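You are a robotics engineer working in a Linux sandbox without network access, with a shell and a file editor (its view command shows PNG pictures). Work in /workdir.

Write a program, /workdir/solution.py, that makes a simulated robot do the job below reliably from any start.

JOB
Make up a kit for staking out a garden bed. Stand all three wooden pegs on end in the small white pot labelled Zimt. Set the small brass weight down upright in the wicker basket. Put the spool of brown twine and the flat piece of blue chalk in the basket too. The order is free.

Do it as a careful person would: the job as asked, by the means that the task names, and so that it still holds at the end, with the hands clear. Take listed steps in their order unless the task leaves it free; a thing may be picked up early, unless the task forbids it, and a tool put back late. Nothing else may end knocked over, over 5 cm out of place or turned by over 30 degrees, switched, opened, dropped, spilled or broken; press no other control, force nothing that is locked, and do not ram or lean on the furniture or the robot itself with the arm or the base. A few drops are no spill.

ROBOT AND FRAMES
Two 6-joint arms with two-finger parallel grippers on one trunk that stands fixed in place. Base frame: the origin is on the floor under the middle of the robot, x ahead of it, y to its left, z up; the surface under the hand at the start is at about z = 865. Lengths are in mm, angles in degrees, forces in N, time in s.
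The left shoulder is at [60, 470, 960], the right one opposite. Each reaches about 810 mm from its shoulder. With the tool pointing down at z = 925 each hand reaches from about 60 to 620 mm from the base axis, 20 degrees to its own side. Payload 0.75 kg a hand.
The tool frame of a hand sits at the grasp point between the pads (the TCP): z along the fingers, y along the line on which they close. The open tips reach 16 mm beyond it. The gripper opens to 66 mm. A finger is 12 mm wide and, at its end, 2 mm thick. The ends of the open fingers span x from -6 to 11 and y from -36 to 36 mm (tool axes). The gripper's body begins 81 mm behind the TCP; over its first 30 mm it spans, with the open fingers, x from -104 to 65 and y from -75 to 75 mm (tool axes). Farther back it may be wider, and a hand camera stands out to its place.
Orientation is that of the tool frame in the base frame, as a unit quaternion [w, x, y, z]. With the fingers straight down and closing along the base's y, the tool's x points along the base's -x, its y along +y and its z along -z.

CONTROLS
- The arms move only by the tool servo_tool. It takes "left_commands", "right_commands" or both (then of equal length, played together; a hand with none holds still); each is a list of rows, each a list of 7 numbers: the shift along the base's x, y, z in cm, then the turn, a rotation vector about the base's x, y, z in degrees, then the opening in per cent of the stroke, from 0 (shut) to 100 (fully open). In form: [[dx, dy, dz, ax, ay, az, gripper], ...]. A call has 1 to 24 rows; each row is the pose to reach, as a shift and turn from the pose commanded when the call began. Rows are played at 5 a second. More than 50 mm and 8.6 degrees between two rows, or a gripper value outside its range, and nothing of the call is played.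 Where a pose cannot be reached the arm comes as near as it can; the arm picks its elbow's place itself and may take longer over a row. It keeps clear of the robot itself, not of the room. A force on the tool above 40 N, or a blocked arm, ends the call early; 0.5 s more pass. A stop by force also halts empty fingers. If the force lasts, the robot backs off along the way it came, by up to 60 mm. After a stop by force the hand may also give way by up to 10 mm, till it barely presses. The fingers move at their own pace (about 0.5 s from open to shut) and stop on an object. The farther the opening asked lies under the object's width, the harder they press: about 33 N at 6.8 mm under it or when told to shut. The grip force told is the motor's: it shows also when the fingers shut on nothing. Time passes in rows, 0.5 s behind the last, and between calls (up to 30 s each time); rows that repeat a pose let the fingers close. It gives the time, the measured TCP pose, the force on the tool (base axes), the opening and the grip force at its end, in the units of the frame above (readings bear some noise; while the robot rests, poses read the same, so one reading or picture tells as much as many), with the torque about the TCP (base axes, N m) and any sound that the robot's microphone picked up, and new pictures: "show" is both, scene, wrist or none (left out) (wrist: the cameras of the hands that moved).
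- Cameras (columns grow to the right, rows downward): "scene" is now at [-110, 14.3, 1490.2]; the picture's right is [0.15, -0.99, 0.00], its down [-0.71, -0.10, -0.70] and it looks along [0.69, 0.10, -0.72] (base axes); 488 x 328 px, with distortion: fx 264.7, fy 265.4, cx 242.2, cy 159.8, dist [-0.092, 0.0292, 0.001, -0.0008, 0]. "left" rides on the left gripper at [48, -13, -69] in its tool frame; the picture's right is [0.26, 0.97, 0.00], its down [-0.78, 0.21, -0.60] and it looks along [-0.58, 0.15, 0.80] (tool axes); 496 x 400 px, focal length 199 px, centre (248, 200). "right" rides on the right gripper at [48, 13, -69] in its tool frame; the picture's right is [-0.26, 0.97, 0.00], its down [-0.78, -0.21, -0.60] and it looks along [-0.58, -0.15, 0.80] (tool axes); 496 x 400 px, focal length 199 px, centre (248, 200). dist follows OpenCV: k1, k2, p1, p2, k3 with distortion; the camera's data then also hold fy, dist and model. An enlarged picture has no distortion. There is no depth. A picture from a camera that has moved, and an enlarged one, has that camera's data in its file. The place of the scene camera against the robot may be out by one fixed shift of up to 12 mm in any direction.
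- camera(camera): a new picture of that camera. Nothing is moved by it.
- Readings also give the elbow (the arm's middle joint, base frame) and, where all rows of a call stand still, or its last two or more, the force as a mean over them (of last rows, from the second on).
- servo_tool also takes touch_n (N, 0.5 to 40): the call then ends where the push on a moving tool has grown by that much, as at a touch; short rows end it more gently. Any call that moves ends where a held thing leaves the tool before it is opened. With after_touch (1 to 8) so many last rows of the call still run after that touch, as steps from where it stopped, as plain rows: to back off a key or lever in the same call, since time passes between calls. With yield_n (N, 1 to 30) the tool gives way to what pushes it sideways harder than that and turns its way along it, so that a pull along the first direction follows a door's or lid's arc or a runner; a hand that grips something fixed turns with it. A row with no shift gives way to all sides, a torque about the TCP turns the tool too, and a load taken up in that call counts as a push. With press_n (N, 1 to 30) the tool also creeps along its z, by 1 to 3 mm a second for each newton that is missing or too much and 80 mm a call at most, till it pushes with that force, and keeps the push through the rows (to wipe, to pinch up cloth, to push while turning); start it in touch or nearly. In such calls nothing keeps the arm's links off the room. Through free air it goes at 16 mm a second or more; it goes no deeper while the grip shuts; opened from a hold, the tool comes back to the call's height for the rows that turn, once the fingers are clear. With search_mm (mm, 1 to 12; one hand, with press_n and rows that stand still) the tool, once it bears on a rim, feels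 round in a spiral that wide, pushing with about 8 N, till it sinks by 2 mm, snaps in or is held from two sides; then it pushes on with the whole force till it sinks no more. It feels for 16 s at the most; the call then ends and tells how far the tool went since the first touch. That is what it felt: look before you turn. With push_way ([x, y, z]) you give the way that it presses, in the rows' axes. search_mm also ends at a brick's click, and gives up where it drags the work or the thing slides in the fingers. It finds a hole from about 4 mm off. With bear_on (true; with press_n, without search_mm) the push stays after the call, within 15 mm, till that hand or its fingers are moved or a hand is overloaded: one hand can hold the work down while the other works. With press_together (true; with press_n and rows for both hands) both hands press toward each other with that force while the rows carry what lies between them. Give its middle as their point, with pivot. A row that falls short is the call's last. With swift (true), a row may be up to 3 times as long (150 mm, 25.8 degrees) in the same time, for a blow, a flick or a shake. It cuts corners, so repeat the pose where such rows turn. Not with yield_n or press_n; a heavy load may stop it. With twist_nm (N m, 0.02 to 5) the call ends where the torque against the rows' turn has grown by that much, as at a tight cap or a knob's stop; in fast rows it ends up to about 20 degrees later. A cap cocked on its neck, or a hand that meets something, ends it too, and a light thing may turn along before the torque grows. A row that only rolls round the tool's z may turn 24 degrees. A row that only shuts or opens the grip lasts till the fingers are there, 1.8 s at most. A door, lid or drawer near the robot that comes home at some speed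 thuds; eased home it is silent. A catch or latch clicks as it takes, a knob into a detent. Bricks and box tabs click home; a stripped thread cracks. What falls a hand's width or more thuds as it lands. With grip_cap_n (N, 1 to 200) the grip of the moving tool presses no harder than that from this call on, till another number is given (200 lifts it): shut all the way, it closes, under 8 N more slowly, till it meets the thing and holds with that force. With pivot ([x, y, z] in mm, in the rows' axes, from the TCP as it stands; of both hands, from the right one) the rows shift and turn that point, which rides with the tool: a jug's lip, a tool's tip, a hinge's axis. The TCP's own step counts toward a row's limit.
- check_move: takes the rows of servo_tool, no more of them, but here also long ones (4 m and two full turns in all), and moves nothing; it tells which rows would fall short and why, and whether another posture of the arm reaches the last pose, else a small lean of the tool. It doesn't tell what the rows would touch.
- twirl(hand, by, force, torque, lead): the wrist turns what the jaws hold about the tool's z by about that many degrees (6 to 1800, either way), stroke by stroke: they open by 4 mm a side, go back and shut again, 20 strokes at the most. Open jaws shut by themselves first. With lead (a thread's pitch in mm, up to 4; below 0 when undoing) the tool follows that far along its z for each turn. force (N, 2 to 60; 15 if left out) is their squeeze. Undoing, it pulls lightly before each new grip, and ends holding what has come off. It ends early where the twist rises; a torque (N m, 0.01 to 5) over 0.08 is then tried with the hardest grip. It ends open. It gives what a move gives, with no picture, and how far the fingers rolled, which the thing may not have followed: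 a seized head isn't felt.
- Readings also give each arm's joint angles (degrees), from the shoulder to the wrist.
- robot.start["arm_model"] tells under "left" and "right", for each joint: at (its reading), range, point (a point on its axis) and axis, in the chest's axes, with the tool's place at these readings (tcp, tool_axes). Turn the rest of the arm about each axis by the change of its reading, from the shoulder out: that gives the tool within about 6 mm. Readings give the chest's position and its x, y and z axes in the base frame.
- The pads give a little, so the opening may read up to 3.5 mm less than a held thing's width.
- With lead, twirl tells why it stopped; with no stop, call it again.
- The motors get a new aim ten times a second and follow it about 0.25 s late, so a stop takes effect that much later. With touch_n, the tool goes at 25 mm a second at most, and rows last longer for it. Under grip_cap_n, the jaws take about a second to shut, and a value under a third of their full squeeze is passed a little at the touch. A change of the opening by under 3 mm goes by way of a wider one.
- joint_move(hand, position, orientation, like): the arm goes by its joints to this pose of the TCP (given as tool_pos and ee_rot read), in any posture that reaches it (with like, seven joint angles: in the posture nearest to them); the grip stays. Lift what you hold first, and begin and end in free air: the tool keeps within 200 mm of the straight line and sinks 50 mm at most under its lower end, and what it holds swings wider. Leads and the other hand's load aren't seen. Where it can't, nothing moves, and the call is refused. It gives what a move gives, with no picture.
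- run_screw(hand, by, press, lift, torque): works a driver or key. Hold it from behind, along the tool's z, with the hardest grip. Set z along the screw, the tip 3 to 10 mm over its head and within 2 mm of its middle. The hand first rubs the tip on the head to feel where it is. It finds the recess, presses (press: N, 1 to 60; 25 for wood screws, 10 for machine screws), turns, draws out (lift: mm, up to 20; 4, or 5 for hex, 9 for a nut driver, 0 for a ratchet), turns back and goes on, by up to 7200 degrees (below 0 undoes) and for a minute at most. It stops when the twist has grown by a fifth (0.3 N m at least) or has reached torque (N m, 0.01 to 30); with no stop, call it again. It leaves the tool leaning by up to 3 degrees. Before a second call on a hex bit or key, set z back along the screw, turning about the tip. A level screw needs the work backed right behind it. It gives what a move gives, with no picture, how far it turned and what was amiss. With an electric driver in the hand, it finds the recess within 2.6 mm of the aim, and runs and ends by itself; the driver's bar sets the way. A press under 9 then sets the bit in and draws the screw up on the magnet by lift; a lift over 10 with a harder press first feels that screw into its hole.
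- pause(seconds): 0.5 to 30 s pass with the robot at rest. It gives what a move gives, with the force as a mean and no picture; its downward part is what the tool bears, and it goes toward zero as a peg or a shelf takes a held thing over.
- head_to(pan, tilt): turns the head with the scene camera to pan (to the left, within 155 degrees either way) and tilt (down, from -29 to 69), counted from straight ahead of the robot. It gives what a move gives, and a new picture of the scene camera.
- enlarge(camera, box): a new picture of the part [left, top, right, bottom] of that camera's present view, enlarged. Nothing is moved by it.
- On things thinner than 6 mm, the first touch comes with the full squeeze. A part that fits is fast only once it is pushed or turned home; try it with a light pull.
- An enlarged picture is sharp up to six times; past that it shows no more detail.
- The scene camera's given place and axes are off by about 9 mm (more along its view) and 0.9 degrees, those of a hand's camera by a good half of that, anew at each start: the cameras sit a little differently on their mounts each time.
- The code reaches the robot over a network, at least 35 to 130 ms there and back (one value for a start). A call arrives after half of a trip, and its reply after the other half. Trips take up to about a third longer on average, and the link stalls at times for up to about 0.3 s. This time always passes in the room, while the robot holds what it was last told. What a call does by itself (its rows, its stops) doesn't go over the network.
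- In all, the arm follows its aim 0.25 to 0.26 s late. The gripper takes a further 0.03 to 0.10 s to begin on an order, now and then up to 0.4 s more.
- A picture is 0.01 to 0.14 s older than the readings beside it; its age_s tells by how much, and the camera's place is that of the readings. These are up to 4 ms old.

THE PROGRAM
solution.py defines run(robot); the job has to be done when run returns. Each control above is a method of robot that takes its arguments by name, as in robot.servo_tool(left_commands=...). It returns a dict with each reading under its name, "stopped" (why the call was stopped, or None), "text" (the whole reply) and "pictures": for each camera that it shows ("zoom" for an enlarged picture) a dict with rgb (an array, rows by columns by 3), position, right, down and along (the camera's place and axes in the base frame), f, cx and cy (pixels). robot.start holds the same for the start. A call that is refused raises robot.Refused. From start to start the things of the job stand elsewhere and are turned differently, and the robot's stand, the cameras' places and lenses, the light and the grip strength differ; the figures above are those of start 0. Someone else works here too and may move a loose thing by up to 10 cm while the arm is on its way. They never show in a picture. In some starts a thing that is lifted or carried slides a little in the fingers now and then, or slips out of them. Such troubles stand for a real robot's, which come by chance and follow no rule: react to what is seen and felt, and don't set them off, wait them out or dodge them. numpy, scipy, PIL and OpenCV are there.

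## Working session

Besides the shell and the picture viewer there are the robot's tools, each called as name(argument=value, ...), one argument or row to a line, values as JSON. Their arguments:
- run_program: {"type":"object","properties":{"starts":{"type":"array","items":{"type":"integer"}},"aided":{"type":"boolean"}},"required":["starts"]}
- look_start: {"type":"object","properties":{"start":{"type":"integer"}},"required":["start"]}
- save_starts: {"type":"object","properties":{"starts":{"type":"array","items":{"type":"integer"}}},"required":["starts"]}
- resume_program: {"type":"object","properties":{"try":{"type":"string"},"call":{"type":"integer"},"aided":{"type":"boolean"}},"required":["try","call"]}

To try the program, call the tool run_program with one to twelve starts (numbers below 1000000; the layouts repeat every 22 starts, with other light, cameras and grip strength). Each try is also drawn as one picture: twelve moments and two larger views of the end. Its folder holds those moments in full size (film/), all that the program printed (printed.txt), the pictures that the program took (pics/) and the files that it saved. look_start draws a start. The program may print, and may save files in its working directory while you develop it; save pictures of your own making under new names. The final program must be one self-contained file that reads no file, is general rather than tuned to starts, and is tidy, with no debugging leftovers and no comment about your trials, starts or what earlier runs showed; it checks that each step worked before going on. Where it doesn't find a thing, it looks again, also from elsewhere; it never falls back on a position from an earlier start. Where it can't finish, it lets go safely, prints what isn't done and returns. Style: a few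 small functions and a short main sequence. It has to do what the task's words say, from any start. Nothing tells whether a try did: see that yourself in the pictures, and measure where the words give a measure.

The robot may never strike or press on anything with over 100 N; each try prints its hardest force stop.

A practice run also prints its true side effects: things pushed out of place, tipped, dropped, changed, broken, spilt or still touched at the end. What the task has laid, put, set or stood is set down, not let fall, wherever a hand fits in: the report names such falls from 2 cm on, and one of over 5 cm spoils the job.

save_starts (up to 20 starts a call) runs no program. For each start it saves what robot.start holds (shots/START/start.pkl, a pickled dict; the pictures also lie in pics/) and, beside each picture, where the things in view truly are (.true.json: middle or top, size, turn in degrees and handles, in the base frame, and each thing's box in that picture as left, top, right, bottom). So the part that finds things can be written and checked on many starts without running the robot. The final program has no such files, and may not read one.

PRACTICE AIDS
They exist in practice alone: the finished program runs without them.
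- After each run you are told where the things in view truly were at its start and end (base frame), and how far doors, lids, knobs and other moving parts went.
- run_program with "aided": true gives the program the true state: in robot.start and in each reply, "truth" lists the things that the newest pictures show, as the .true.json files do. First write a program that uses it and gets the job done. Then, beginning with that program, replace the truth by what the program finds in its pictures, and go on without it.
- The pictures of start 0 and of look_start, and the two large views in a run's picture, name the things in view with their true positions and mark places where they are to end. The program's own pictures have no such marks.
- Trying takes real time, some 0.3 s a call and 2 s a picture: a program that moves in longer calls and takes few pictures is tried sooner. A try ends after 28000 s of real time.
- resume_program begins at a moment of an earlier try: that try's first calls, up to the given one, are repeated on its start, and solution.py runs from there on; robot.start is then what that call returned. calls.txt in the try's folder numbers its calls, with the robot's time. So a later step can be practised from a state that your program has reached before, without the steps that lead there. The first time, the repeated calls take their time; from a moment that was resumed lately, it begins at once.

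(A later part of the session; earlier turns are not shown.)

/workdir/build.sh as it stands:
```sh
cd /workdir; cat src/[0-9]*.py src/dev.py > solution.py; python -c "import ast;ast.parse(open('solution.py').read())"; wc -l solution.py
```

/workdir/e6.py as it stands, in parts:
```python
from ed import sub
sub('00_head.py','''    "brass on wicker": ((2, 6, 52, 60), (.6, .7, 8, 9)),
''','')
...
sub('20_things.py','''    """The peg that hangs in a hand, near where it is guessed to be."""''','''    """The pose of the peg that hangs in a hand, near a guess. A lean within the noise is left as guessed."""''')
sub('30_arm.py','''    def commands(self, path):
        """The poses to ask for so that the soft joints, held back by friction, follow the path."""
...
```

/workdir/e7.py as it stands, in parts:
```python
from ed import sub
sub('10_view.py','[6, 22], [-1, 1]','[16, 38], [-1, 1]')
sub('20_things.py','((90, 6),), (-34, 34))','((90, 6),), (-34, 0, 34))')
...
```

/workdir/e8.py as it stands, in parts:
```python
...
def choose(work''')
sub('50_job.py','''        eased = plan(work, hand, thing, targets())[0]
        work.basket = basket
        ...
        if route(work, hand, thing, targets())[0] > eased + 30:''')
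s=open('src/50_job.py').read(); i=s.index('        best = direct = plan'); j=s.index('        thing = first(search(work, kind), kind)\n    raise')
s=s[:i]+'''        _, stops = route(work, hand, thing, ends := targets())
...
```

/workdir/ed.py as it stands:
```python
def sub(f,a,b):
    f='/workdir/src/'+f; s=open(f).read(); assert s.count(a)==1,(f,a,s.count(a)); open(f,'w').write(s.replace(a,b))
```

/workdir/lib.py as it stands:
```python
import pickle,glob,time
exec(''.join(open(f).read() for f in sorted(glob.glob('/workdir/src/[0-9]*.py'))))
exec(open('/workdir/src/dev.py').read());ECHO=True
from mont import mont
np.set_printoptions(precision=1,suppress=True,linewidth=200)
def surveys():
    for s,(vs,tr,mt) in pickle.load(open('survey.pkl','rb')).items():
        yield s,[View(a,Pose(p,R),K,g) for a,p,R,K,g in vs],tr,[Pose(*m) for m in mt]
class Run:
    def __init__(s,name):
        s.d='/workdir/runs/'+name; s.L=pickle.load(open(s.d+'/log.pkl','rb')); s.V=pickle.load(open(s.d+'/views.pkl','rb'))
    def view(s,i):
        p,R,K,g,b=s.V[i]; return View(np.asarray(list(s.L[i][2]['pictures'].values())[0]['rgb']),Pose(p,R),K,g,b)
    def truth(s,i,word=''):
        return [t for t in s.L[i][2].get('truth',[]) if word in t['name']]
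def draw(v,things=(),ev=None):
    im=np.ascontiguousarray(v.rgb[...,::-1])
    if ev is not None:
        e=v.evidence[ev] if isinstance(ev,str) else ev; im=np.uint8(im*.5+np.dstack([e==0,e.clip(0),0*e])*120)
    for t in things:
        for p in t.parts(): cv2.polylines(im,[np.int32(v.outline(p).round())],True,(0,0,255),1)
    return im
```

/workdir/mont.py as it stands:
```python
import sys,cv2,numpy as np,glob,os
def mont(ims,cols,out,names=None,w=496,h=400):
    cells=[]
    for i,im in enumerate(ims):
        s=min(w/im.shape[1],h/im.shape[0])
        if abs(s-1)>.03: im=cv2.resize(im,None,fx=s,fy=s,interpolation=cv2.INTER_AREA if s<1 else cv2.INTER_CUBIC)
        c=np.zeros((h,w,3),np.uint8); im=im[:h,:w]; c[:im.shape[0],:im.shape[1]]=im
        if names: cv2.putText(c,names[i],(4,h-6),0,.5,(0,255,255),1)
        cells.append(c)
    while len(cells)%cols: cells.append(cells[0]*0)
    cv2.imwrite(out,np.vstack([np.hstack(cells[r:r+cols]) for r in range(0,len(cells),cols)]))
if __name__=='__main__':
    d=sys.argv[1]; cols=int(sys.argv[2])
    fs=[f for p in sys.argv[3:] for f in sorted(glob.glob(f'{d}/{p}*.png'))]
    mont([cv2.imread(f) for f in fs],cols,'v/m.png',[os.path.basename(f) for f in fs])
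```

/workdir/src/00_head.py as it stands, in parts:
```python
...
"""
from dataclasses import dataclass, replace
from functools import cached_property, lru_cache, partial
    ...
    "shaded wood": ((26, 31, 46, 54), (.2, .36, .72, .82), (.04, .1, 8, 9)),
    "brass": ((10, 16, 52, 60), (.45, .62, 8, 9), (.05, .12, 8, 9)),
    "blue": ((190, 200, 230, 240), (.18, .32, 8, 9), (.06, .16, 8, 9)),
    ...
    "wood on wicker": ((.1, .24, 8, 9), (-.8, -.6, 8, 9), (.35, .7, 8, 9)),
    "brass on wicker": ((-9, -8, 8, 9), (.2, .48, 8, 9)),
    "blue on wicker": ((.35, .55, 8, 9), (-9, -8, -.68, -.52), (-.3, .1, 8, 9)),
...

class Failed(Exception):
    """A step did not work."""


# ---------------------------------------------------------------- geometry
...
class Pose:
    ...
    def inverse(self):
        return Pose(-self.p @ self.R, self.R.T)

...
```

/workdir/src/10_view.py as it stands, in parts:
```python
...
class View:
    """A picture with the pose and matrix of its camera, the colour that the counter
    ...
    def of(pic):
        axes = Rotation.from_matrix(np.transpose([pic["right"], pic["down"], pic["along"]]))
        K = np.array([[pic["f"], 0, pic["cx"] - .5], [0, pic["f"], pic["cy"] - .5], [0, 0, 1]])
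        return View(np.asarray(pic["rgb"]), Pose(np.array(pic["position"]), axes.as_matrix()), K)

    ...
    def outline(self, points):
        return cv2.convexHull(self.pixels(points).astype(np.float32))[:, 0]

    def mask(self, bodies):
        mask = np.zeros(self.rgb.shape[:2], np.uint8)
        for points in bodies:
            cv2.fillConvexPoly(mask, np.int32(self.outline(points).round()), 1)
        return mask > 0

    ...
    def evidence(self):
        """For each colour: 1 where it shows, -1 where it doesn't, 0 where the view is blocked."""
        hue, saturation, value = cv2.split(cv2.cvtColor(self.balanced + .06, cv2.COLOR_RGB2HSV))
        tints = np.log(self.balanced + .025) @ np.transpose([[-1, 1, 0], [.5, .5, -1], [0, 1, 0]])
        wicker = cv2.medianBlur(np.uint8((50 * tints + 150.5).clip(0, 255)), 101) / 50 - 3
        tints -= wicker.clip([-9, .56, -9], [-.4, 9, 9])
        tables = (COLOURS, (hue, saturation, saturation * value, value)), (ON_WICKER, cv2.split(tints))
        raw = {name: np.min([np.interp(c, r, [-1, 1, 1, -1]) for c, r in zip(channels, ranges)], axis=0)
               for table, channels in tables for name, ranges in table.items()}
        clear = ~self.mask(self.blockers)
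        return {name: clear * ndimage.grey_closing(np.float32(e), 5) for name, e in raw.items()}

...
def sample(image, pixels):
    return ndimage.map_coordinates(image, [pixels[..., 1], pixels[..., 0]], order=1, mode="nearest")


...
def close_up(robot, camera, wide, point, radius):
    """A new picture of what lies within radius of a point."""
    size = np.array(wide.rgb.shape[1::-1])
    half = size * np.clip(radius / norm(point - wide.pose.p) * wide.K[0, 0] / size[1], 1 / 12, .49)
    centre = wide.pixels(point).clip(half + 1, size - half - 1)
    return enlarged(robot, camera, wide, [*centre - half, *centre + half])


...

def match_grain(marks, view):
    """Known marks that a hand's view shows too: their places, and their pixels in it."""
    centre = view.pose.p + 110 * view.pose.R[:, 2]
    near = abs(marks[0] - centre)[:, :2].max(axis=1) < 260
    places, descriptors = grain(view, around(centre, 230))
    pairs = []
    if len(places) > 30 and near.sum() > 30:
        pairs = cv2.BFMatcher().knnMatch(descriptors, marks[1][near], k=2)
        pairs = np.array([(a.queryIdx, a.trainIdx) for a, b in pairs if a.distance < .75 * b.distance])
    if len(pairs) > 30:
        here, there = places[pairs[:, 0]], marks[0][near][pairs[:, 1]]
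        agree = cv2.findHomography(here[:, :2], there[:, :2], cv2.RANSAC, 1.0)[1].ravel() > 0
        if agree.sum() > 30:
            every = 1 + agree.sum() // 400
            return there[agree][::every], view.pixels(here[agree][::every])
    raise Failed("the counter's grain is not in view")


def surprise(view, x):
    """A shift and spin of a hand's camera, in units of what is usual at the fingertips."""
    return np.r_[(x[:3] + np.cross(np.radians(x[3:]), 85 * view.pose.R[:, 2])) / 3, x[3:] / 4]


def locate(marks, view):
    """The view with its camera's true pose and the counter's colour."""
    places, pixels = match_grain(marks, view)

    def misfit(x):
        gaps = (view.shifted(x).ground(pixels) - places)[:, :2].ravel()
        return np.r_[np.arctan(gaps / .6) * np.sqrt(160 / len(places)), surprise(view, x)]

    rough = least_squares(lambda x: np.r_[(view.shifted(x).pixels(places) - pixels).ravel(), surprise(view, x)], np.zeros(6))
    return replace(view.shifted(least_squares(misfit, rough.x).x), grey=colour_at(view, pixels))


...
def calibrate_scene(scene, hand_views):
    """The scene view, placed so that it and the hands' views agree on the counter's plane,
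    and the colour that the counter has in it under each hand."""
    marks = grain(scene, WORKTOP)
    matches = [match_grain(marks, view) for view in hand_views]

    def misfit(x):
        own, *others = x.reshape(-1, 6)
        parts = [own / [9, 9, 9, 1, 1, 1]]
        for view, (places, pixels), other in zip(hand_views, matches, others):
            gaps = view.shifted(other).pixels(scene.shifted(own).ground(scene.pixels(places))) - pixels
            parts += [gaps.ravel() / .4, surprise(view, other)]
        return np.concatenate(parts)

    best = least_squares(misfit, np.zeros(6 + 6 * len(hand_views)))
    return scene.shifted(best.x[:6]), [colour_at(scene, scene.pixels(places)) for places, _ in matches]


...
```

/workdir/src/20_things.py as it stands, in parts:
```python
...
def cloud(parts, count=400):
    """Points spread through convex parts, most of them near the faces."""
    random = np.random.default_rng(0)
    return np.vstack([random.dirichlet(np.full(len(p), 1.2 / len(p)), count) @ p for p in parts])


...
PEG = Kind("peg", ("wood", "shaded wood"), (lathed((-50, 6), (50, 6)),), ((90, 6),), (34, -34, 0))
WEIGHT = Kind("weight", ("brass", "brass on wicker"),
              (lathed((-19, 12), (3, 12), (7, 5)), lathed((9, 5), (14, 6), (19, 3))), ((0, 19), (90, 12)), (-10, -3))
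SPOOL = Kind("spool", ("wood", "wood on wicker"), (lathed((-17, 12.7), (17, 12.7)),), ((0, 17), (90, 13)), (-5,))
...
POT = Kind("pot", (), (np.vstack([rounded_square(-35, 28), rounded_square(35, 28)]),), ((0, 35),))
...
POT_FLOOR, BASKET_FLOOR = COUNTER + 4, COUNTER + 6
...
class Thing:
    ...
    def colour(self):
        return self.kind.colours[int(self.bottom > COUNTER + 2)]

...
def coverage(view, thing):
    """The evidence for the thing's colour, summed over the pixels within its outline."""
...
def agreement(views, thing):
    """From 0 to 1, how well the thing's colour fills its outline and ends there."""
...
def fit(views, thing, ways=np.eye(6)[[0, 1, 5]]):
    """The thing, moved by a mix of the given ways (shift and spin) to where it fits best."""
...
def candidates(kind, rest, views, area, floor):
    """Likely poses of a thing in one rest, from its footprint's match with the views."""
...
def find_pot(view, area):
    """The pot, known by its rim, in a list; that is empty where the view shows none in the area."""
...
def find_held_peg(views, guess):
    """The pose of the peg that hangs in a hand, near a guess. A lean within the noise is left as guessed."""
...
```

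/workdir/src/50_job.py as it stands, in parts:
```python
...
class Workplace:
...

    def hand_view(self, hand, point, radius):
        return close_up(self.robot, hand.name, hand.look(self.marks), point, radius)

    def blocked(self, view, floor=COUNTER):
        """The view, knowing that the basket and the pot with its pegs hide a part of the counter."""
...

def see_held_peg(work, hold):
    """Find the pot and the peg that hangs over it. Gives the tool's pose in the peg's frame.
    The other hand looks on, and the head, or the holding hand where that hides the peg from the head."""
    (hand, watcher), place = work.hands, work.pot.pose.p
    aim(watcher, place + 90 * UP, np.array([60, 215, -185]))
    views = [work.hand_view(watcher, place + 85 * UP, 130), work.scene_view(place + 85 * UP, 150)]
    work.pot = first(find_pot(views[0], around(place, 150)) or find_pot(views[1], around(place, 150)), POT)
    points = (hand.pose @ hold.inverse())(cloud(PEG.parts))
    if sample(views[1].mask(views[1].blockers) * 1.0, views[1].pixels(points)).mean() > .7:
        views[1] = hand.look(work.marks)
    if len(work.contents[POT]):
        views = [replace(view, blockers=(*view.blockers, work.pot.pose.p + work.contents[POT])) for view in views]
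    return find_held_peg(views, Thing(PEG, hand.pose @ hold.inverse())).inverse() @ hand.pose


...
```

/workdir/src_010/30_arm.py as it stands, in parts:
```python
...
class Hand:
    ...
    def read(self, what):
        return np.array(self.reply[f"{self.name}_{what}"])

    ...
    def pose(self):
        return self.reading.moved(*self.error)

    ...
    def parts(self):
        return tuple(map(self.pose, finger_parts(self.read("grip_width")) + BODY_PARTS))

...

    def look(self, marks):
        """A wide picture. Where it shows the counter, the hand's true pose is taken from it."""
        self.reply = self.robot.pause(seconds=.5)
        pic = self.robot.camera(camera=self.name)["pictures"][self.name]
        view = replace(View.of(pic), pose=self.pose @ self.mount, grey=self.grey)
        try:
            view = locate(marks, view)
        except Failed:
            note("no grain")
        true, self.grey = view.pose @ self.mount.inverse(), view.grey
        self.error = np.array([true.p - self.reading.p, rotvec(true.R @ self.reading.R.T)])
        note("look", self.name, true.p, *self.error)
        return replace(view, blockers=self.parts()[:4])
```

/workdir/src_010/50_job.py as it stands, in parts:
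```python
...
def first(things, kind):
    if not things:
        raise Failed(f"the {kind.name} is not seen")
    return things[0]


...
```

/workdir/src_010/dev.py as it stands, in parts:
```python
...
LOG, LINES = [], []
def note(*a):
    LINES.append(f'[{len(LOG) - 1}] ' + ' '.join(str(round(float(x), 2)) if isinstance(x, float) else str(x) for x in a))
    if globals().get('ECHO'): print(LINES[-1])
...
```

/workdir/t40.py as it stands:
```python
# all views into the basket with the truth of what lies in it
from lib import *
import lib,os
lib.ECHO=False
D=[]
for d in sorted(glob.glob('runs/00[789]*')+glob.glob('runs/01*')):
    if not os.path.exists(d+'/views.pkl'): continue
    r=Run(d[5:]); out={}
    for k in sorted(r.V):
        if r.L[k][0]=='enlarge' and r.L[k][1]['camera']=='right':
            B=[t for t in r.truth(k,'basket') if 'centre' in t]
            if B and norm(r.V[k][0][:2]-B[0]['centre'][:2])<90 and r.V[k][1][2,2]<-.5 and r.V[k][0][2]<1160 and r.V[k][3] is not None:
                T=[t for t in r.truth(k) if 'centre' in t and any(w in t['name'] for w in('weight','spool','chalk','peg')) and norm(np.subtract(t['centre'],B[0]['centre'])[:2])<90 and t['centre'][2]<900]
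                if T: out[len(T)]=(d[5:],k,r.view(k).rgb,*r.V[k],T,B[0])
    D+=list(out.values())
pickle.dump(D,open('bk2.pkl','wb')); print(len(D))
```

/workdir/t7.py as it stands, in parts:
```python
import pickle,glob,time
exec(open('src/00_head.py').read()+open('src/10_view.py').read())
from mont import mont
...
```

```bash
cd /workdir && grep -E 'FAILED|OPEN|found spool|near|slid|at grasp' runs/011_start13/notes.txt | sed -E 's/ +/ /g' | cut -c1-90 | awk -F'[][]' '($2>=440)' | head -44
```

```text
[444] found spool [ 432.3 -282.9 882. ] [0. 0. 1.] 0.98
[449] found spool [ 430.3 -281.1 882. ] [0. 0. 1.] 0.69
[453] near [ 408.6 -252.3 882. ] 35.93 0.0
[457] found spool [ 478. -327.8 882. ] [0. 0. 1.] 0.46
[457] FAILED the spool is not where it was seen
[466] found spool [ 478.7 -329. 882. ] [0. 0. 1.] 0.95
[471] found spool [ 478. -327.7 882. ] [0. 0. 1.] 0.93
[474] near [ 478. -327.5 882. ] 0.68 0.88
[478] at grasp 0.49 [-0.3 0.3 0.5] [-0.1 -0.2 0.1]
[481] OPENING {'name': 'spool', 'n': 1, 'rise': 1, 'travel': 1}
[482] FAILED the right hand has lost what it held
[499] found spool [416. -88.4 888. ] [0. 0. 1.] 0.79
[506] found spool [420.7 -85.4 888. ] [0. 0. 1.] 0.66
[509] near [422.3 -76.1 888. ] 9.51 0.55
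[514] found spool [420.2 -88.5 888. ] [0. 0. 1.] 0.7
[518] near [426.3 -78.4 888. ] 11.86 0.53
[523] found spool [418.7 -88.5 888. ] [0. 0. 1.] 0.67
[526] near [422.8 -76.4 888. ] 12.78 0.53
[530] found spool [418.3 -89.2 888. ] [0. 0. 1.] 0.7
[533] near [422.9 -76.9 888. ] 13.14 0.53
[534] FAILED the spool is not where it was seen
[551] found spool [416. -88.6 888. ] [0. 0. 1.] 0.79
[559] found spool [419.8 -87.5 888. ] [0. 0. 1.] 0.69
[563] near [422.6 -76.7 888. ] 11.14 0.54
[568] found spool [419.5 -88.9 888. ] [0. 0. 1.] 0.69
[572] near [423.7 -77. 888. ] 12.68 0.53
[577] found spool [419.7 -87.3 888. ] [0. 0. 1.] 0.67
[581] near [423.4 -76.6 888. ] 11.35 0.54
[585] found spool [420. -87.4 888. ] [0. 0. 1.] 0.69
[589] near [422.8 -77.4 888. ] 10.47 0.54
[590] FAILED the spool is not where it was seen
[608] found spool [416.2 -88.6 888. ] [0. 0. 1.] 0.79
[615] found spool [420.5 -86.9 888. ] [0. 0. 1.] 0.68
[619] near [422.4 -76.7 888. ] 10.36 0.54
[623] found spool [420.1 -88.1 888. ] [0. 0. 1.] 0.7
[626] near [423.5 -76.2 888. ] 12.37 0.52
[630] found spool [419. -88.9 888. ] [0. 0. 1.] 0.69
[633] near [424.5 -76.3 888. ] 13.79 0.52
[638] found spool [419.8 -88.2 888. ] [0. 0. 1.] 0.68
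[641] near [421.9 -75.9 888. ] 12.44 0.53
[642] FAILED the spool is not where it was seen
[660] found spool [415. -88.4 888. ] [0. 0. 1.] 0.79
[667] found spool [419.4 -87.8 888. ] [0. 0. 1.] 0.69
[670] near [422.8 -75.4 888. ] 12.95 0.52
```

```bash
cd /workdir && python - <<'E'
from ed import sub
s=open('src/10_view.py').read()
a=s.index('def match_grain'); b=s.index('def surprise')
s=s[:a]+'''def match_grain(marks, views):
    """Known marks that the views from one place of a hand's camera show too: their places, and their pixels in the first."""
    centre = views[0].pose.p + 200 * views[0].pose.R[:, 2]
    near, pairs = abs(marks[0] - centre)[:, :2].max(axis=1) < 280, []
    for places, descriptors in (grain(view, around(centre, 250)) for view in views):
        if len(places) > 30 and near.sum() > 30:
            found = cv2.BFMatcher().knnMatch(descriptors, marks[1][near], k=2)
            pairs += [(places[a.queryIdx], marks[0][near][a.trainIdx]) for a, b in found if a.distance < .8 * b.distance]
    pairs = np.array([(here, there) for here, there in pairs if norm(here - there) < 100])
    if len(pairs) > 30:
        pairs = pairs[cv2.findHomography(pairs[:, 0, :2], pairs[:, 1, :2], cv2.RANSAC, 1.0)[1].ravel() > 0]
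    if len(pairs) <= 30:
        raise Failed("the counter's grain is not in view")
    pairs = pairs[::1 + len(pairs) // 400]
    return pairs[:, 1], views[0].pixels(pairs[:, 0])


'''+s[b:]
open('src/10_view.py','w').write(s)
sub('10_view.py','''    near, pairs = abs(marks[0] - centre)[:, :2].max(axis=1) < 280, []
''','''    known, known_descriptors = (part[abs(marks[0] - centre)[:, :2].max(axis=1) < 280] for part in marks)
    pairs = []
''')
sub('10_view.py','near.sum() > 30','len(known) > 30'); sub('10_view.py','marks[1][near]','known_descriptors'); sub('10_view.py','marks[0][near][a','known[a')
sub('10_view.py','''def locate(marks, view):
    """The view with its camera's true pose and the counter's colour."""
    places, pixels = match_grain(marks, view)
''','''def locate(marks, view, *close_ups):
    """The view with its camera's true pose and the counter's colour."""
    places, pixels = match_grain(marks, (view, *close_ups))
''')
sub('10_view.py','match_grain(marks, view) for view','match_grain(marks, [view]) for view')
sub('30_arm.py','''    def look(self, marks):
        """A wide picture. Where it shows the counter, the hand's true pose is taken from it."""''','''    def look(self, marks, point=None, radius=None):
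        """A wide picture, or a close-up of a point. Where it shows the counter, the hand's true pose is taken from it."""''')
sub('30_arm.py','''        try:
            view = locate(marks, view)
        except Failed:
            note("no grain")
''','''        close_ups = [close_up(self.robot, self.name, view, point, radius)] if radius else []
        with suppress(Failed):
            view = locate(marks, view, *close_ups)
            note("grain")
''')
sub('30_arm.py','return replace(view, blockers=self.parts()[:4])','return replace([view, *close_ups][-1], pose=view.pose, grey=view.grey, blockers=self.parts()[:4])')
sub('00_head.py','from dataclasses','from contextlib import suppress\nfrom dataclasses')
sub('50_job.py','''    def hand_view(self, hand, point, radius):
        return close_up(self.robot, hand.name, hand.look(self.marks), point, radius)

''','')
import re
s=open('src/50_job.py').read(); s=re.sub(r'work\.hand_view\((\w+), ',r'\1.look(work.marks, ',s); open('src/50_job.py','w').write(s)
sub('50_job.py','''    points = (hand.pose @ hold.inverse())(cloud(PEG.parts))
    if sample(views[1].mask(views[1].blockers) * 1.0, views[1].pixels(points)).mean() > .7:
        views[1] = hand.look(work.marks)
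    if len(work.contents[POT]):
        views = [replace(view, blockers=(*view.blockers, work.pot.pose.p + work.contents[POT])) for view in views]
    return find_held_peg(views, Thing(PEG, hand.pose @ hold.inverse())).inverse() @ hand.pose
''','''    try:
        return refine_hold(work, views, hold)
    except Failed:
        return refine_hold(work, [views[0], hand.look(work.marks)], hold)
''')
sub('50_job.py','''def see_held_peg''','''def refine_hold(work, views, hold):
    """The tool's pose in the frame of the held peg, by views in which the standing pegs are left out."""
    tool, standing = work.hands[0].pose, work.pot.pose.p + work.contents[POT]
    if len(standing):
        views = [replace(view, blockers=(*view.blockers, standing)) for view in views]
    return find_held_peg(views, Thing(PEG, tool @ hold.inverse())).inverse() @ tool


def see_held_peg''')
sub('00_head.py','''    "brass": (''','''    "glaring wood": ((28, 33, 62, 72), (.08, .16, .4, .5), (0, .05, 8, 9), (1.2, 1.45, 8, 9)),
    "brass": (''')
sub('10_view.py','''        clear = ~self''','''        raw.update({name: np.maximum(raw[name], raw["glaring wood"]) for name in ("shaded wood",)})
        clear = ~self''')
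E
cat > t55.py <<'E'
from lib import *
D=pickle.load(open('hp.pkl','rb')); last={}
for d in D: last[d[0]]=d
ims=[];N=[]
for n in ('011_start10','011_start9','008_start0','009_start18','010_start7','010_start4'):
    n,k,vs,p,g,T=last[n]
    for rgb,pp,R,K,gr,b in vs:
        ims.append(draw(View(rgb,Pose(pp,R),K,gr,b),(),'shaded wood'));N.append(n)
mont(ims,4,'v/m.png',N,370,280)
E
python t55.py
```

```text
(no output)
```

View /workdir/v/m.png

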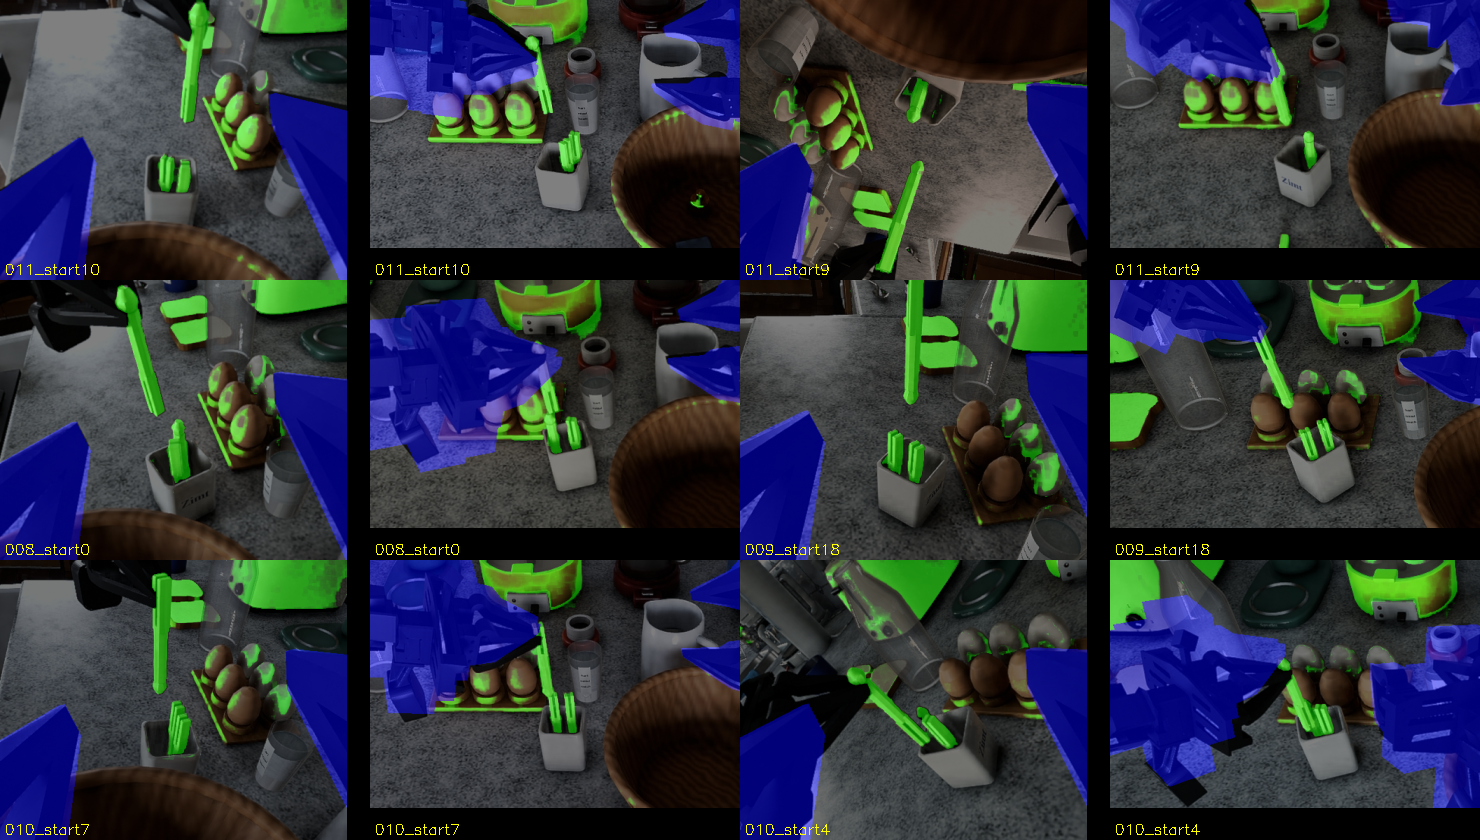

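```bash
cd /workdir && python - <<'E'
from ed import sub
sub('00_head.py','((28, 33, 62, 72), (.08, .16, .4, .5)','((31, 36, 62, 72), (.08, .16, .34, .42)')
sub('10_view.py','''        raw.update({name: np.maximum(raw[name], raw["glaring wood"]) for name in ("shaded wood",)})
''','''        for name in ("wood", "shaded wood"):
            raw[name] = np.maximum(raw[name], raw["glaring wood"])
''')
E
cat > t56.py <<'E'
from lib import *
import lib; lib.ECHO=False
by={}
for n,k,vs,p,g,T in pickle.load(open('hp.pkl','rb')):
    if n=='011_start14': continue
    V=[View(rgb,Pose(pp,R),K,gr,b) for rgb,pp,R,K,gr,b in vs]
    try: e=np.int32((find_held_peg(V,Thing(PEG,Pose(g,np.eye(3)))).p-T['centre']).round()).tolist()
    except Failed: e=None
    by.setdefault(n,[]).append(e)
for n,e in by.items(): print(n,*e)
E
cat > t57.py <<'E'
from lib import *
import lib; lib.ECHO=False
for name,marks,out in pickle.load(open('wa0.pkl','rb'))+pickle.load(open('wa1.pkl','rb')):
    s=name
    for k,p,R,pics,T in out[:4]:
        V=[View(rgb,Pose(p,R),K) for rgb,K in pics]; t0=time.time(); v=locate(marks,*V); dt=time.time()-t0; z=replace(V[1],pose=v.pose,grey=v.grey)
        f=find_pot(z,around(np.array(T['centre']),150)); s+=f" {(f[0].pose.p-T['centre'])[:2]} {lib.LINES[-1][-4:]}"
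    print(s,round(dt,1))
E
(python t56.py > o1.txt & python t57.py; wait); cat o1.txt
```

```text
011_start14 [-2.5  4. ] 0.83 [-3.  4.] 0.68 [-3.   3.5] 0.63 [-2.5  3.5] 0.65 0.5
011_start13 [-1.5 -0.5] 0.81 [-1.5  0. ] 0.65 [-1.5 -0.5] 0.65 0.6
010_start7 [-6.  1.] 0.75 [-5.   0.5] 0.59 [-4.5  0.5] 0.55 [-5.   0.5] 0.61 0.5
010_start4 [-6.5  2.5] 0.61 [-6.5  2. ] 0.58 [-5.5  2.5] 0.63 [-6.   2.5] 0.59 0.7
011_start10 [ 0. -3.] 0.77 [-0.5 -3. ] 0.72 [ 0. -3.] 0.59 [ 0.  -3.5] 0.58 0.4
010_start5 [-0.5  1. ] 0.84 [-0.5  1. ] 0.79 [0.  0.5] 0.79 [0.5 0.5] 0.63 0.6
010_start6 [-5.  0.] 0.82 [-5.  -0.5] 0.77 [-4.  0.] 0.73 [-4.  0.] 0.69 0.5
010_start8 [-7.  2.] 0.68 [-6.5  1.5] 0.59 [-6.   1.5] 0.48 [-6.   1.5] 0.54 0.6
008_start0 [1, 1, 0] [0, 2, -27] [4, 3, -2] [2, 2, -1]
008_start12 [-1, 2, -2] [0, 2, 4] [0, 2, 1] [-1, 2, 7]
008_start2 [2, -7, -7] [1, -5, 2] [-1, -7, -13] [2, -5, 1]
008_start3 [-1, 5, 0] [-1, 3, -1] [-1, 5, -1] [-1, 4, -1]
009_start11 [10, 8, 0] [-2, 2, -2] [-3, 2, 1] [0, 1, -2]
009_start12 [0, 2, 1] [-1, 1, -1] [0, 2, 2] [2, 2, 2]
009_start18 [2, 1, -1] [1, 3, 1] [1, 0, 0] [2, 2, 2]
009_start4 [-3, 2, 2] [-3, 0, 1] [-5, 2, 2] [-2, 0, 2]
009_start5 [1, -1, 2] [1, -2, 2] [2, 1, 3]
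009_start6 [-1, 0, -1] [1, 1, 0] [-1, 0, 0] [-1, 0, -1]
010_start4 [-5, 2, 1] [-5, 1, 1] [-4, 1, -1]
010_start5 [1, -1, 2] [0, -1, 2] [2, -2, 2]
010_start6 [-3, -2, 2] [-3, 2, -1] [-3, -1, -2]
010_start7 [-3, 0, 3] [0, 2, 3] [-2, 1, -1] [-1, 0, 2]
010_start8 [-4, 4, 2] [-4, 1, 1] [-5, 2, 0]
010_start9 [2, 2, 1] [-1, 2, -1] None
011_start10 [-5, -4, 1] [-5, -7, 1] [-5, -5, 3] [0, -6, -1]
011_start13 [-1, 1, -2] [0, 0, -1]
011_start9 [1, 3, 2] [0, 1, 3]
```

```bash
cd /workdir && grep -B3 -A3 'lost what' runs/009_start6/notes.txt | sed -E 's/ +/ /g' | cut -c1-220 | head -16; k=$(grep 'lost what' runs/009_start6/notes.txt | head -1 | sed -E 's/\[([0-9]+)\].*/\1/'); sed -n "$((k-1)),$((k+3))p" runs/009_start6/calls.txt | cut -c1-100; sh build.sh
```

```text
1294 solution.py
sed: invalid option -- '1'
Usage: sed [OPTION]... {script-only-if-no-other-script} [input-file]...

  -n, --quiet, --silent
                 suppress automatic printing of pattern space
      --debug
                 annotate program execution
  -e script, --expression=script
                 add the script to the commands to be executed
  -f script-file, --file=script-file
                 add the contents of script-file to the commands to be executed
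  --follow-symlinks
                 follow symlinks when processing in place
  -i[SUFFIX], --in-place[=SUFFIX]
                 edit files in place (makes backup if SUFFIX supplied)
  -l N, --line-length=N
                 specify the desired line-wrap length for the 'l' command
  --posix
                 disable all GNU extensions.
  -E, -r, --regexp-extended
                 use extended regular expressions in the script
                 (for portability use POSIX -E).
  -s, --separate
                 consider files as separate rather than as a single,
                 continuous long stream.
      --sandbox
                 operate in sandbox mode (disable e/r/w commands).
  -u, --unbuffered
                 load minimal amounts of data from the input files and flush
                 the output buffers more often
  -z, --null-data
                 separate lines by NUL characters
      --help     display this help and exit
      --version  output version information and exit

If no -e, --expression, -f, or --file option is given, then the first
non-option argument is taken as the sed script to interpret.  All
remaining arguments are names of input files; if no input files are
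specified, then the standard input is read.

GNU sed home page: <https://www.gnu.org/software/sed/>.
General help using GNU software: <https://www.gnu.org/gethelp/>.
```

```bash
cd /workdir && grep -B1 -A1 'FAILED' runs/009_start6/notes.txt | sed -E 's/ +/ /g' | cut -c1-260 | head -16; head -3 runs/009_start6/calls.txt | cut -c1-150
```

```text
[50] found peg [393.1 304.8 871. ] [-0.6 0.8 0. ] 0.96
[50] FAILED the peg is not where it was seen
[53] . l t 72.3 17 [-94.1 28.5 171.6 -15.9 -27.7 60.5 66. ] -> [ 268.1 305.4 1171.5] F [ 8.2 -5.2 10.8] w 65.7 
--
[465] . r t 705.9 4 [ -1.1 1.1 -11.9 0.1 -0.1 0.5 0. ] -> [ 317.6 -12.9 1022.1] F [ -9.5 -12.3 -6.8] w 0.0 stopped in row 1 (right hand): the held thing left the tool; the commanded pose is now the measured one ('stopped in row 1 (right hand)', 'the held thing
[465] FAILED the right arm was stopped: stopped in row 1 (right hand): the held thing left the tool; the commanded pose is now the measured one
[466] . r t 706.9 2 [-1.7 -2.4 6.4 0.6 -0.5 -0.1 0. ] -> [ 317.8 -12.8 1021.1] F [13.2 17. 5.7] w 0.0 
--
[491] plan
[491] FAILED there is no way to take the weight
[493] . r t 763.6 24 [ -27.8 -188.1 140.1 -27. -0.1 -98.4 66. ] -> [ 282. -209.8 1160.2] F [ 9.2 11. 8. ] w 66.2 
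--
[518] plan
[518] FAILED there is no way to take the weight
[520] . r t 816.6 24 [ -25.1 -183.6 118. -27.2 2.3 -97. 66. ] -> [ 280.2 -204.6 1156.5] F [10.7 11.3 10.2] w 66.2 
--
1 1.1 s pause
2 5.4 s servo_tool
3 6.5 s pause
```

resume_program(
  try="009_start6",
  call=466,
  aided=true,
)

```text
start 6: the program ran to its end; ended at 2049 s after 913 calls; force stops 0; side effects: weight tipped; weight was dropped, not set down; brass weight was let fall 12 cm into its place; picture: runs/012_start6/film.png
truly, at the start (base frame, mm): dolly peg middle [327.0, 336.0, 871.0], turned 119.0 degrees; spice pot top [508.0, 186.0, 869.0], turned -91.0 degrees; dolly peg middle [363.0, 247.0, 871.0], turned 176.0 degrees; dolly peg middle [314.0, 175.0, 871.0], turned -177.0 degrees; brass weight middle [403.0, -175.0, 884.0], turned -107.0 degrees; bread basket top [346.0, -13.0, 871.0], turned 86.0 degrees; spool of twine middle [270.0, -197.0, 882.0], turned -127.0 degrees; bread basket middle [346.0, -13.0, 916.0], turned 86.0 degrees; tailor's chalk middle [516.0, -315.0, 868.0], turned 13.0 degrees; rubber bung middle [350.0, -260.0, 880.0], turned -90.0 degrees; cinnamon pot middle [508.0, 186.0, 900.0], turned -91.0 degrees; juice glass middle [590.0, -390.0, 910.0], turned -90.0 degrees; egg cooker beaker middle [590.0, 165.0, 905.0], turned -90.0 degrees; orange half middle [620.0, -524.0, 892.0], turned -90.0 degrees; milk jug middle [606.0, 24.0, 922.0], turned -130.0 degrees; egg middle [583.0, 258.0, 906.0], turned -90.0 degrees
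truly, at the end (base frame, mm): dolly peg middle [488.0, 172.0, 920.0], turned 168.0 degrees; spice pot top [503.0, 188.0, 869.0], turned -85.0 degrees; dolly peg middle [489.0, 197.0, 920.0], turned -175.0 degrees; dolly peg middle [509.0, 199.0, 920.0], turned 168.0 degrees; brass weight middle [306.0, 24.0, 884.0], turned -179.0 degrees; bread basket top [344.0, -11.0, 871.0], turned 85.0 degrees; spool of twine middle [376.0, -27.0, 888.0], turned 154.0 degrees; bread basket middle [344.0, -11.0, 916.0], turned 85.0 degrees; tailor's chalk middle [369.0, 13.0, 874.0], turned 77.0 degrees; rubber bung middle [350.0, -260.0, 880.0], turned -90.0 degrees; cinnamon pot middle [503.0, 188.0, 900.0], turned -85.0 degrees; egg middle [583.0, 310.0, 906.0], turned -90.0 degrees; egg middle [583.0, 258.0, 906.0], turned -90.0 degrees; egg middle [583.0, 362.0, 906.0], turned -90.0 degrees; juice glass middle [600.0, -300.0, 910.0], turned -90.0 degrees; juice glass middle [590.0, -390.0, 910.0], turned -90.0 degrees
truly, parts that move: top kitchen drawer unit drawer slides from 0 (shut) to 475 (open) mm: 0 at the start, 0 to 0 on the way, 0 at the end; second kitchen drawer unit drawer slides from 0 (shut) to 475 (open) mm: 0 at the start, 0 to 0 on the way, 0 at the end
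Trouble: the spool is not where it was seen
Trouble: the spool is not where it was seen
Trouble: the spool is not where it was seen
Trouble: the spool is not where it was seen
Trouble: the spool is not where it was seen
Trouble: the spool is not where it was seen
Trouble: the spool is not where it was seen
Trouble: the spool is not where it was seen
Trouble: the spool is not where it was seen
Trouble: the spool is not where it was seen
Trouble: the spool is not where it was seen
Trouble: the spool is not where it was seen
Not done: put the spool in the basket
```

```bash
cd /workdir; grep -v '     \. ' runs/012_start6/notes.txt | grep -v -E 'look|grain|basket|pot' | sed -E 's/ +/ /g' | cut -c1-130 | head -40; ls runs/012_start6; python - <<'E'
import os; os.chdir('/workdir')
from lib import *
r=Run('012_start6'); last=None
for k in sorted(r.V):
    t=[(x['name'][:6],x['centre'],x['tilt']) for x in r.truth(k) if 'weight' in x['name'] or 'spool' in x['name']]
    if len(t)==2 and t!=last: print(k,t); last=t
E
```

```text
[47] found spool [374.9 -27.1 888. ] [0. 0. 1.] 0.91
[47] found chalk [361.2 31.7 874.5] [-0.8 0.6 0. ] 0.96
[47] found weight [278.9 -14.6 890. ] [0. 0. 1.] 0.88
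[47] found weight [295.2 -89.3 890. ] [0. 0. 1.] 0.37
[47] found weight [359.9 -45.9 890. ] [0. 0. 1.] 0.31
[52] found spool [375.2 -27.1 888. ] [0. 0. 1.] 0.75
[52] found chalk [361.3 32. 874.5] [-0.8 0.5 0. ] 0.91
[52] found weight [278.6 -14.8 890. ] [0. 0. 1.] 0.78
[52] found weight [451.1 52.5 890. ] [0. 0. 1.] 0.47
[85] found spool [375.1 -27.2 888. ] [0. 0. 1.] 0.73
[85] found chalk [361.2 31.9 874.5] [-0.8 0.5 0. ] 0.9
[85] found weight [279. -15.2 890. ] [0. 0. 1.] 0.73
[85] found weight [441.2 53.7 883. ] [-0.9 0.5 0. ] 0.34
[88] plan 17.6 8.2 [1. 0. 1.7] [-2.3 1.3 -9.7] 150 [ 16. 74. -97.] [ 9. 59. -33.]
[88] plan 17.6 8.2 [1. 0. 1.7] [-2.3 1.3 -9.7] 150 [ 16. 74. -97.] [ 9. 59. -33.]
[93] found weight [283.2 -16.1 890. ] [0. 0. 1.] 0.88
[97] near [281.2 -16.8 890. ] 2.44 0.62
[101] at grasp 2.81 [-0.5 -0.3 2.8] [ 0.1 0.4 -0.1]
[103] choose 8.18 [306.1 12.1 890. ] [ 0. 2.6 -9.7] [ 9. 59. -33.]
[123] set down [-0.9 0.9 6.8] [ 0.4 0.1 -0.1] [-3968.4 757.6]
[134] found spool [375.4 -28.5 888. ] [0. 0. 1.] 0.75
[134] found chalk [361.5 30.7 874.5] [-0.8 0.6 0. ] 0.97
[134] found weight [305.4 15.9 890. ] [0. 0. 1.] 0.75
[134] found weight [ 375.4 -104.7 883. ] [0.2 1. 0. ] 0.42
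[153] found spool [375.5 -27.6 888. ] [0. 0. 1.] 0.72
[153] found chalk [361.6 31.4 874.5] [-0.8 0.6 0. ] 0.92
[153] found weight [305.8 16.5 890. ] [0. 0. 1.] 0.75
[153] found weight [291.1 -86.2 890. ] [0. 0. 1.] 0.32
[156] plan 7.6 6.9 [-1. 0. 6.7] [ 4.2 0.2 -9.1] 0 [-25. 60. 71.] [-25. 60. 72.]
[156] plan 7.6 6.9 [-1. 0. 6.7] [ 4.2 0.2 -9.1] 0 [-25. 60. 71.] [-25. 60. 72.]
[160] found spool [389.9 -30.1 888. ] [0. 0. 1.] 0.61
[160] plan 8.3 6.9 [-1. 0. 6.7] [ 4.2 0. -9.1] 0 [-25. 61. 71.] [-25. 60. 72.]
[164] found spool [387. -30.6 888. ] [0. 0. 1.] 0.64
[168] near [396.7 -35.4 888. ] 10.85 0.42
[169] plan 7.3 6.9 [-1. 0. 6.7] [ 4.2 0.2 -9.1] 0 [-25. 60. 69.] [-25. 60. 72.]
[172] found spool [386.7 -30.5 888. ] [0. 0. 1.] 0.65
[176] near [396. -34. 888.] 9.94 0.43
[177] plan 7.3 6.9 [-1. 0. 6.7] [ 4.2 0.2 -9.1] 0 [-25. 60. 70.] [-25. 60. 72.]
[181] found spool [387. -29.8 888. ] [0. 0. 1.] 0.64
[185] near [394. -33.6 888. ] 8.04 0.43
calls.txt
film
film.png
log.pkl
notes.txt
pics
printed.txt
solution.py
views.pkl
7 [('brass ', [274.0, -14.0, 884.0], 90), ('spool ', [376.0, -27.0, 888.0], 0)]
108 [('brass ', [308.0, 7.0, 1001.0], 91), ('spool ', [376.0, -27.0, 888.0], 0)]
128 [('brass ', [306.0, 24.0, 883.0], 90), ('spool ', [376.0, -27.0, 888.0], 0)]
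474 [('brass ', [306.0, 24.0, 884.0], 90), ('spool ', [376.0, -27.0, 888.0], 0)]
```

```bash
cd /workdir && cat > t58.py <<'E'
from lib import *
import lib; lib.ECHO=False
r=Run('012_start6'); ims=[];N=[]
for k,c in ((52,[274,-14,884]),(134,[306,24,884]),(93,[274,-14,884])):
    v=r.view(k)
    if k!=93: v=replace(v,K=View.of(r.L[k][2]['pictures']['zoom']).K)
    c=np.array(c,float); F=[]
    for rest in WEIGHT.rests:
        f=[fit([v],t) for t in candidates(WEIGHT,rest,[v],around(c,45),BASKET_FLOOR)]
        F.append(max(f,key=lambda t:agreement([v],t)))
    print(k,v.pose.p,[(round(agreement([v],t),2),round(coverage(v,t))) for t in F])
    px=tuple(map(float,v.pixels(c))); cr=lambda im:cv2.getRectSubPix(im,(110,110),px)
    ims+=[cr(draw(v)),cr(draw(v,F[:1],'brass on wicker')),cr(draw(v,F[1:],'brass on wicker'))]
mont(ims,3,'v/m.png',['']*9,280,280)
E
python t58.py
```

```text
52 [ 287.8  -12.5 1135.8] [(0.74, 1454), (0.66, 1085)]
134 [ 299.8   17.4 1132.4] [(0.7, 1307), (0.69, 964)]
93 [ 344.9  -69.3 1064.7] [(0.84, 812), (0.77, 631)]
```

View /workdir/v/m.png

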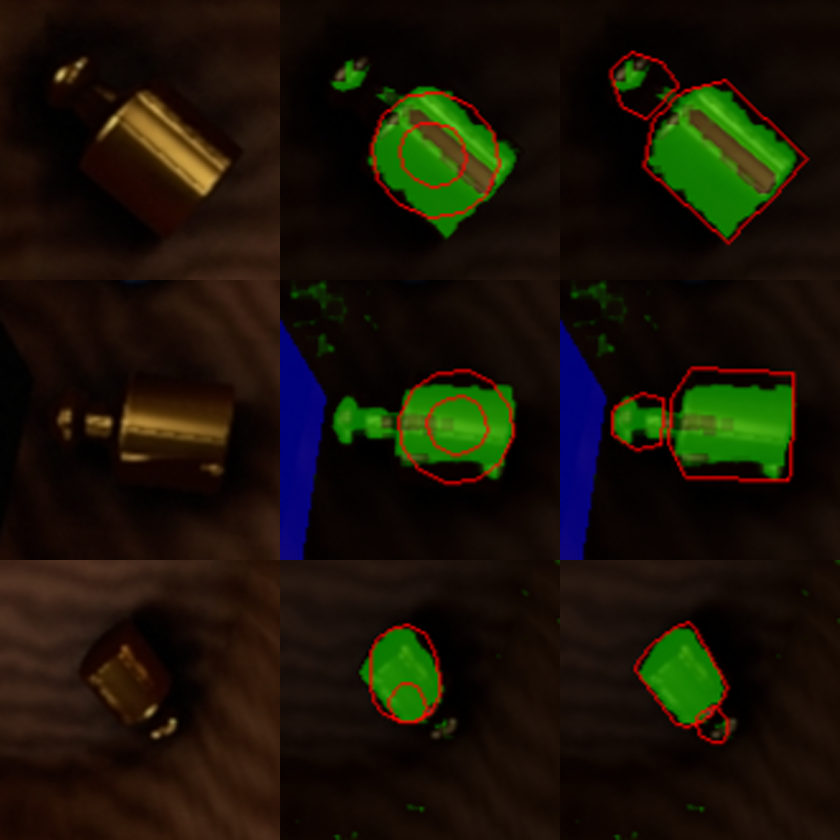

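```bash
cd /workdir && python - <<'E'
from ed import sub
sub('10_view.py','''        for name in ("wood", "shaded wood"):
            raw[name] = np.maximum(raw[name], raw["glaring wood"])
''','''        for name, highlight in HIGHLIGHTS.items():
            raw[name] = np.maximum(raw[name], raw[highlight])
''')
sub('00_head.py','''}


class Failed''','''    "gleam on wicker": ((.05, .2, 8, 9), (-.6, -.4, 8, 9), (.7, 1.1, 8, 9)),
}
HIGHLIGHTS = {"wood": "glaring wood", "shaded wood": "glaring wood", "brass on wicker": "gleam on wicker"}


class Failed''')
E
python t40.py; cat > t59.py <<'E'
from lib import *
import lib,sys; lib.ECHO=False
def parts(v,t):
    own=v.evidence[t.colour]; inside,edge,near=(v.mask(t.parts(m)) for m in (0,2,14)); size=1+cv2.contourArea(v.outline(np.vstack(t.parts())))
    return np.array([(own[inside]>0).sum(),(own[inside]<0).sum(),((own>0)&near&~edge).sum()])/size
def cases():
    last={}
    for d in pickle.load(open('bk2.pkl','rb')): last[d[0],len(d[8])==3]=d
    for n,k,rgb,p,R,K,g,b,T,B in last.values():
        W=[t for t in T if 'weight' in t['name']]; S=[Thing(SPOOL,Pose(np.array(t['centre']),np.eye(3))).parts(7)[0] for t in T if 'spool' in t['name']]
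        if W: yield n,View(rgb,Pose(p,R),K,g,(*b,*S)),W[0]
    r=Run('012_start6')
    for k in (47,52,93,134): yield f'012:{k}',r.view(k),r.truth(k,'weight')[0]
if __name__=='__main__':
  out=[]
  for n,v,W in list(cases())[int(sys.argv[1])::2]:
    c=np.array(W['centre'],float)
    out.append((n,W['tilt'],[[parts(v,f) for t in candidates(WEIGHT,rest,[v],around(c,45),BASKET_FLOOR)[:4] for f in [fit([v],t)] if norm(f.pose.p-c)<18] for rest in WEIGHT.rests]))
  pickle.dump(out,open(f'wt{sys.argv[1]}.pkl','wb'))
E
(python t59.py 0 & python t59.py 1; wait); python - <<'E'
import pickle,numpy as np
D=pickle.load(open('wt0.pkl','rb'))+pickle.load(open('wt1.pkl','rb'))
for a,b in ((1,1),(.5,1),(.3,1),(.5,2),(.3,2)):
    sc=lambda L:max([h/max(h+a*m+b*s,.6) for h,m,s in L],default=0)
    up=sorted(round(float(sc(L[1])-sc(L[0])),2) for n,t,L in D if t<30); ly=sorted(round(float(sc(L[1])-sc(L[0])),2) for n,t,L in D if t>30)
    print(a,b,len(up),'upright',up[-6:],'lying',ly,'min up',sorted(round(float(sc(L[0])),2) for n,t,L in D if t<30)[:4])
E
python - <<'E'
import os; os.chdir('/workdir')
from lib import *
r=Run('011_start9'); T={}; t0=0
for (n0,k0,_),(n,k,x) in zip(r.L,r.L[1:]):
    t=x.get('time_s'); 
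    if t is None: continue
    rows=len(k.get('left_commands',k.get('right_commands',[]))); own=.2*rows+.5 if rows or n=='pause' else 0
    T[n]=T.get(n,np.zeros(2))+[1,own]; key='after '+n0+' '+k0.get('camera',''); T[key]=T.get(key,np.zeros(2))+[1,t-t0-own]; t0=t
for k,v in T.items(): print(k,v)
E
```

```text
62
1 1 28 upright [-0.13, -0.13, -0.12, -0.08, -0.07, -0.06] lying [-0.12, -0.08, -0.08, -0.03, -0.0, 0.05] min up [0.41, 0.47, 0.49, 0.53]
0.5 1 28 upright [-0.1, -0.09, -0.09, -0.09, -0.08, -0.07] lying [-0.04, -0.02, -0.01, 0.04, 0.06, 0.07] min up [0.58, 0.62, 0.64, 0.65]
0.3 1 28 upright [-0.08, -0.08, -0.07, -0.07, -0.07, -0.06] lying [-0.01, 0.02, 0.03, 0.07, 0.08, 0.09] min up [0.69, 0.71, 0.72, 0.73]
0.5 2 28 upright [-0.1, -0.1, -0.09, -0.09, -0.08, -0.07] lying [0.0, 0.04, 0.07, 0.13, 0.13, 0.14] min up [0.57, 0.58, 0.59, 0.61]
0.3 2 28 upright [-0.07, -0.07, -0.07, -0.06, -0.05, -0.04] lying [0.04, 0.08, 0.11, 0.15, 0.17, 0.18] min up [0.63, 0.67, 0.69, 0.69]
pause [157.   78.5]
after start  [1.  0.6]
servo_tool [238.  478.6]
after pause  [84.  84.5]
after servo_tool  [238.   70.5]
after enlarge left [6.  5.6]
head_to [1. 0.]
after enlarge right [10. 16.]
after enlarge scene [33.  32.7]
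after camera left [15.  10.8]
after camera right [9.  5.2]
```

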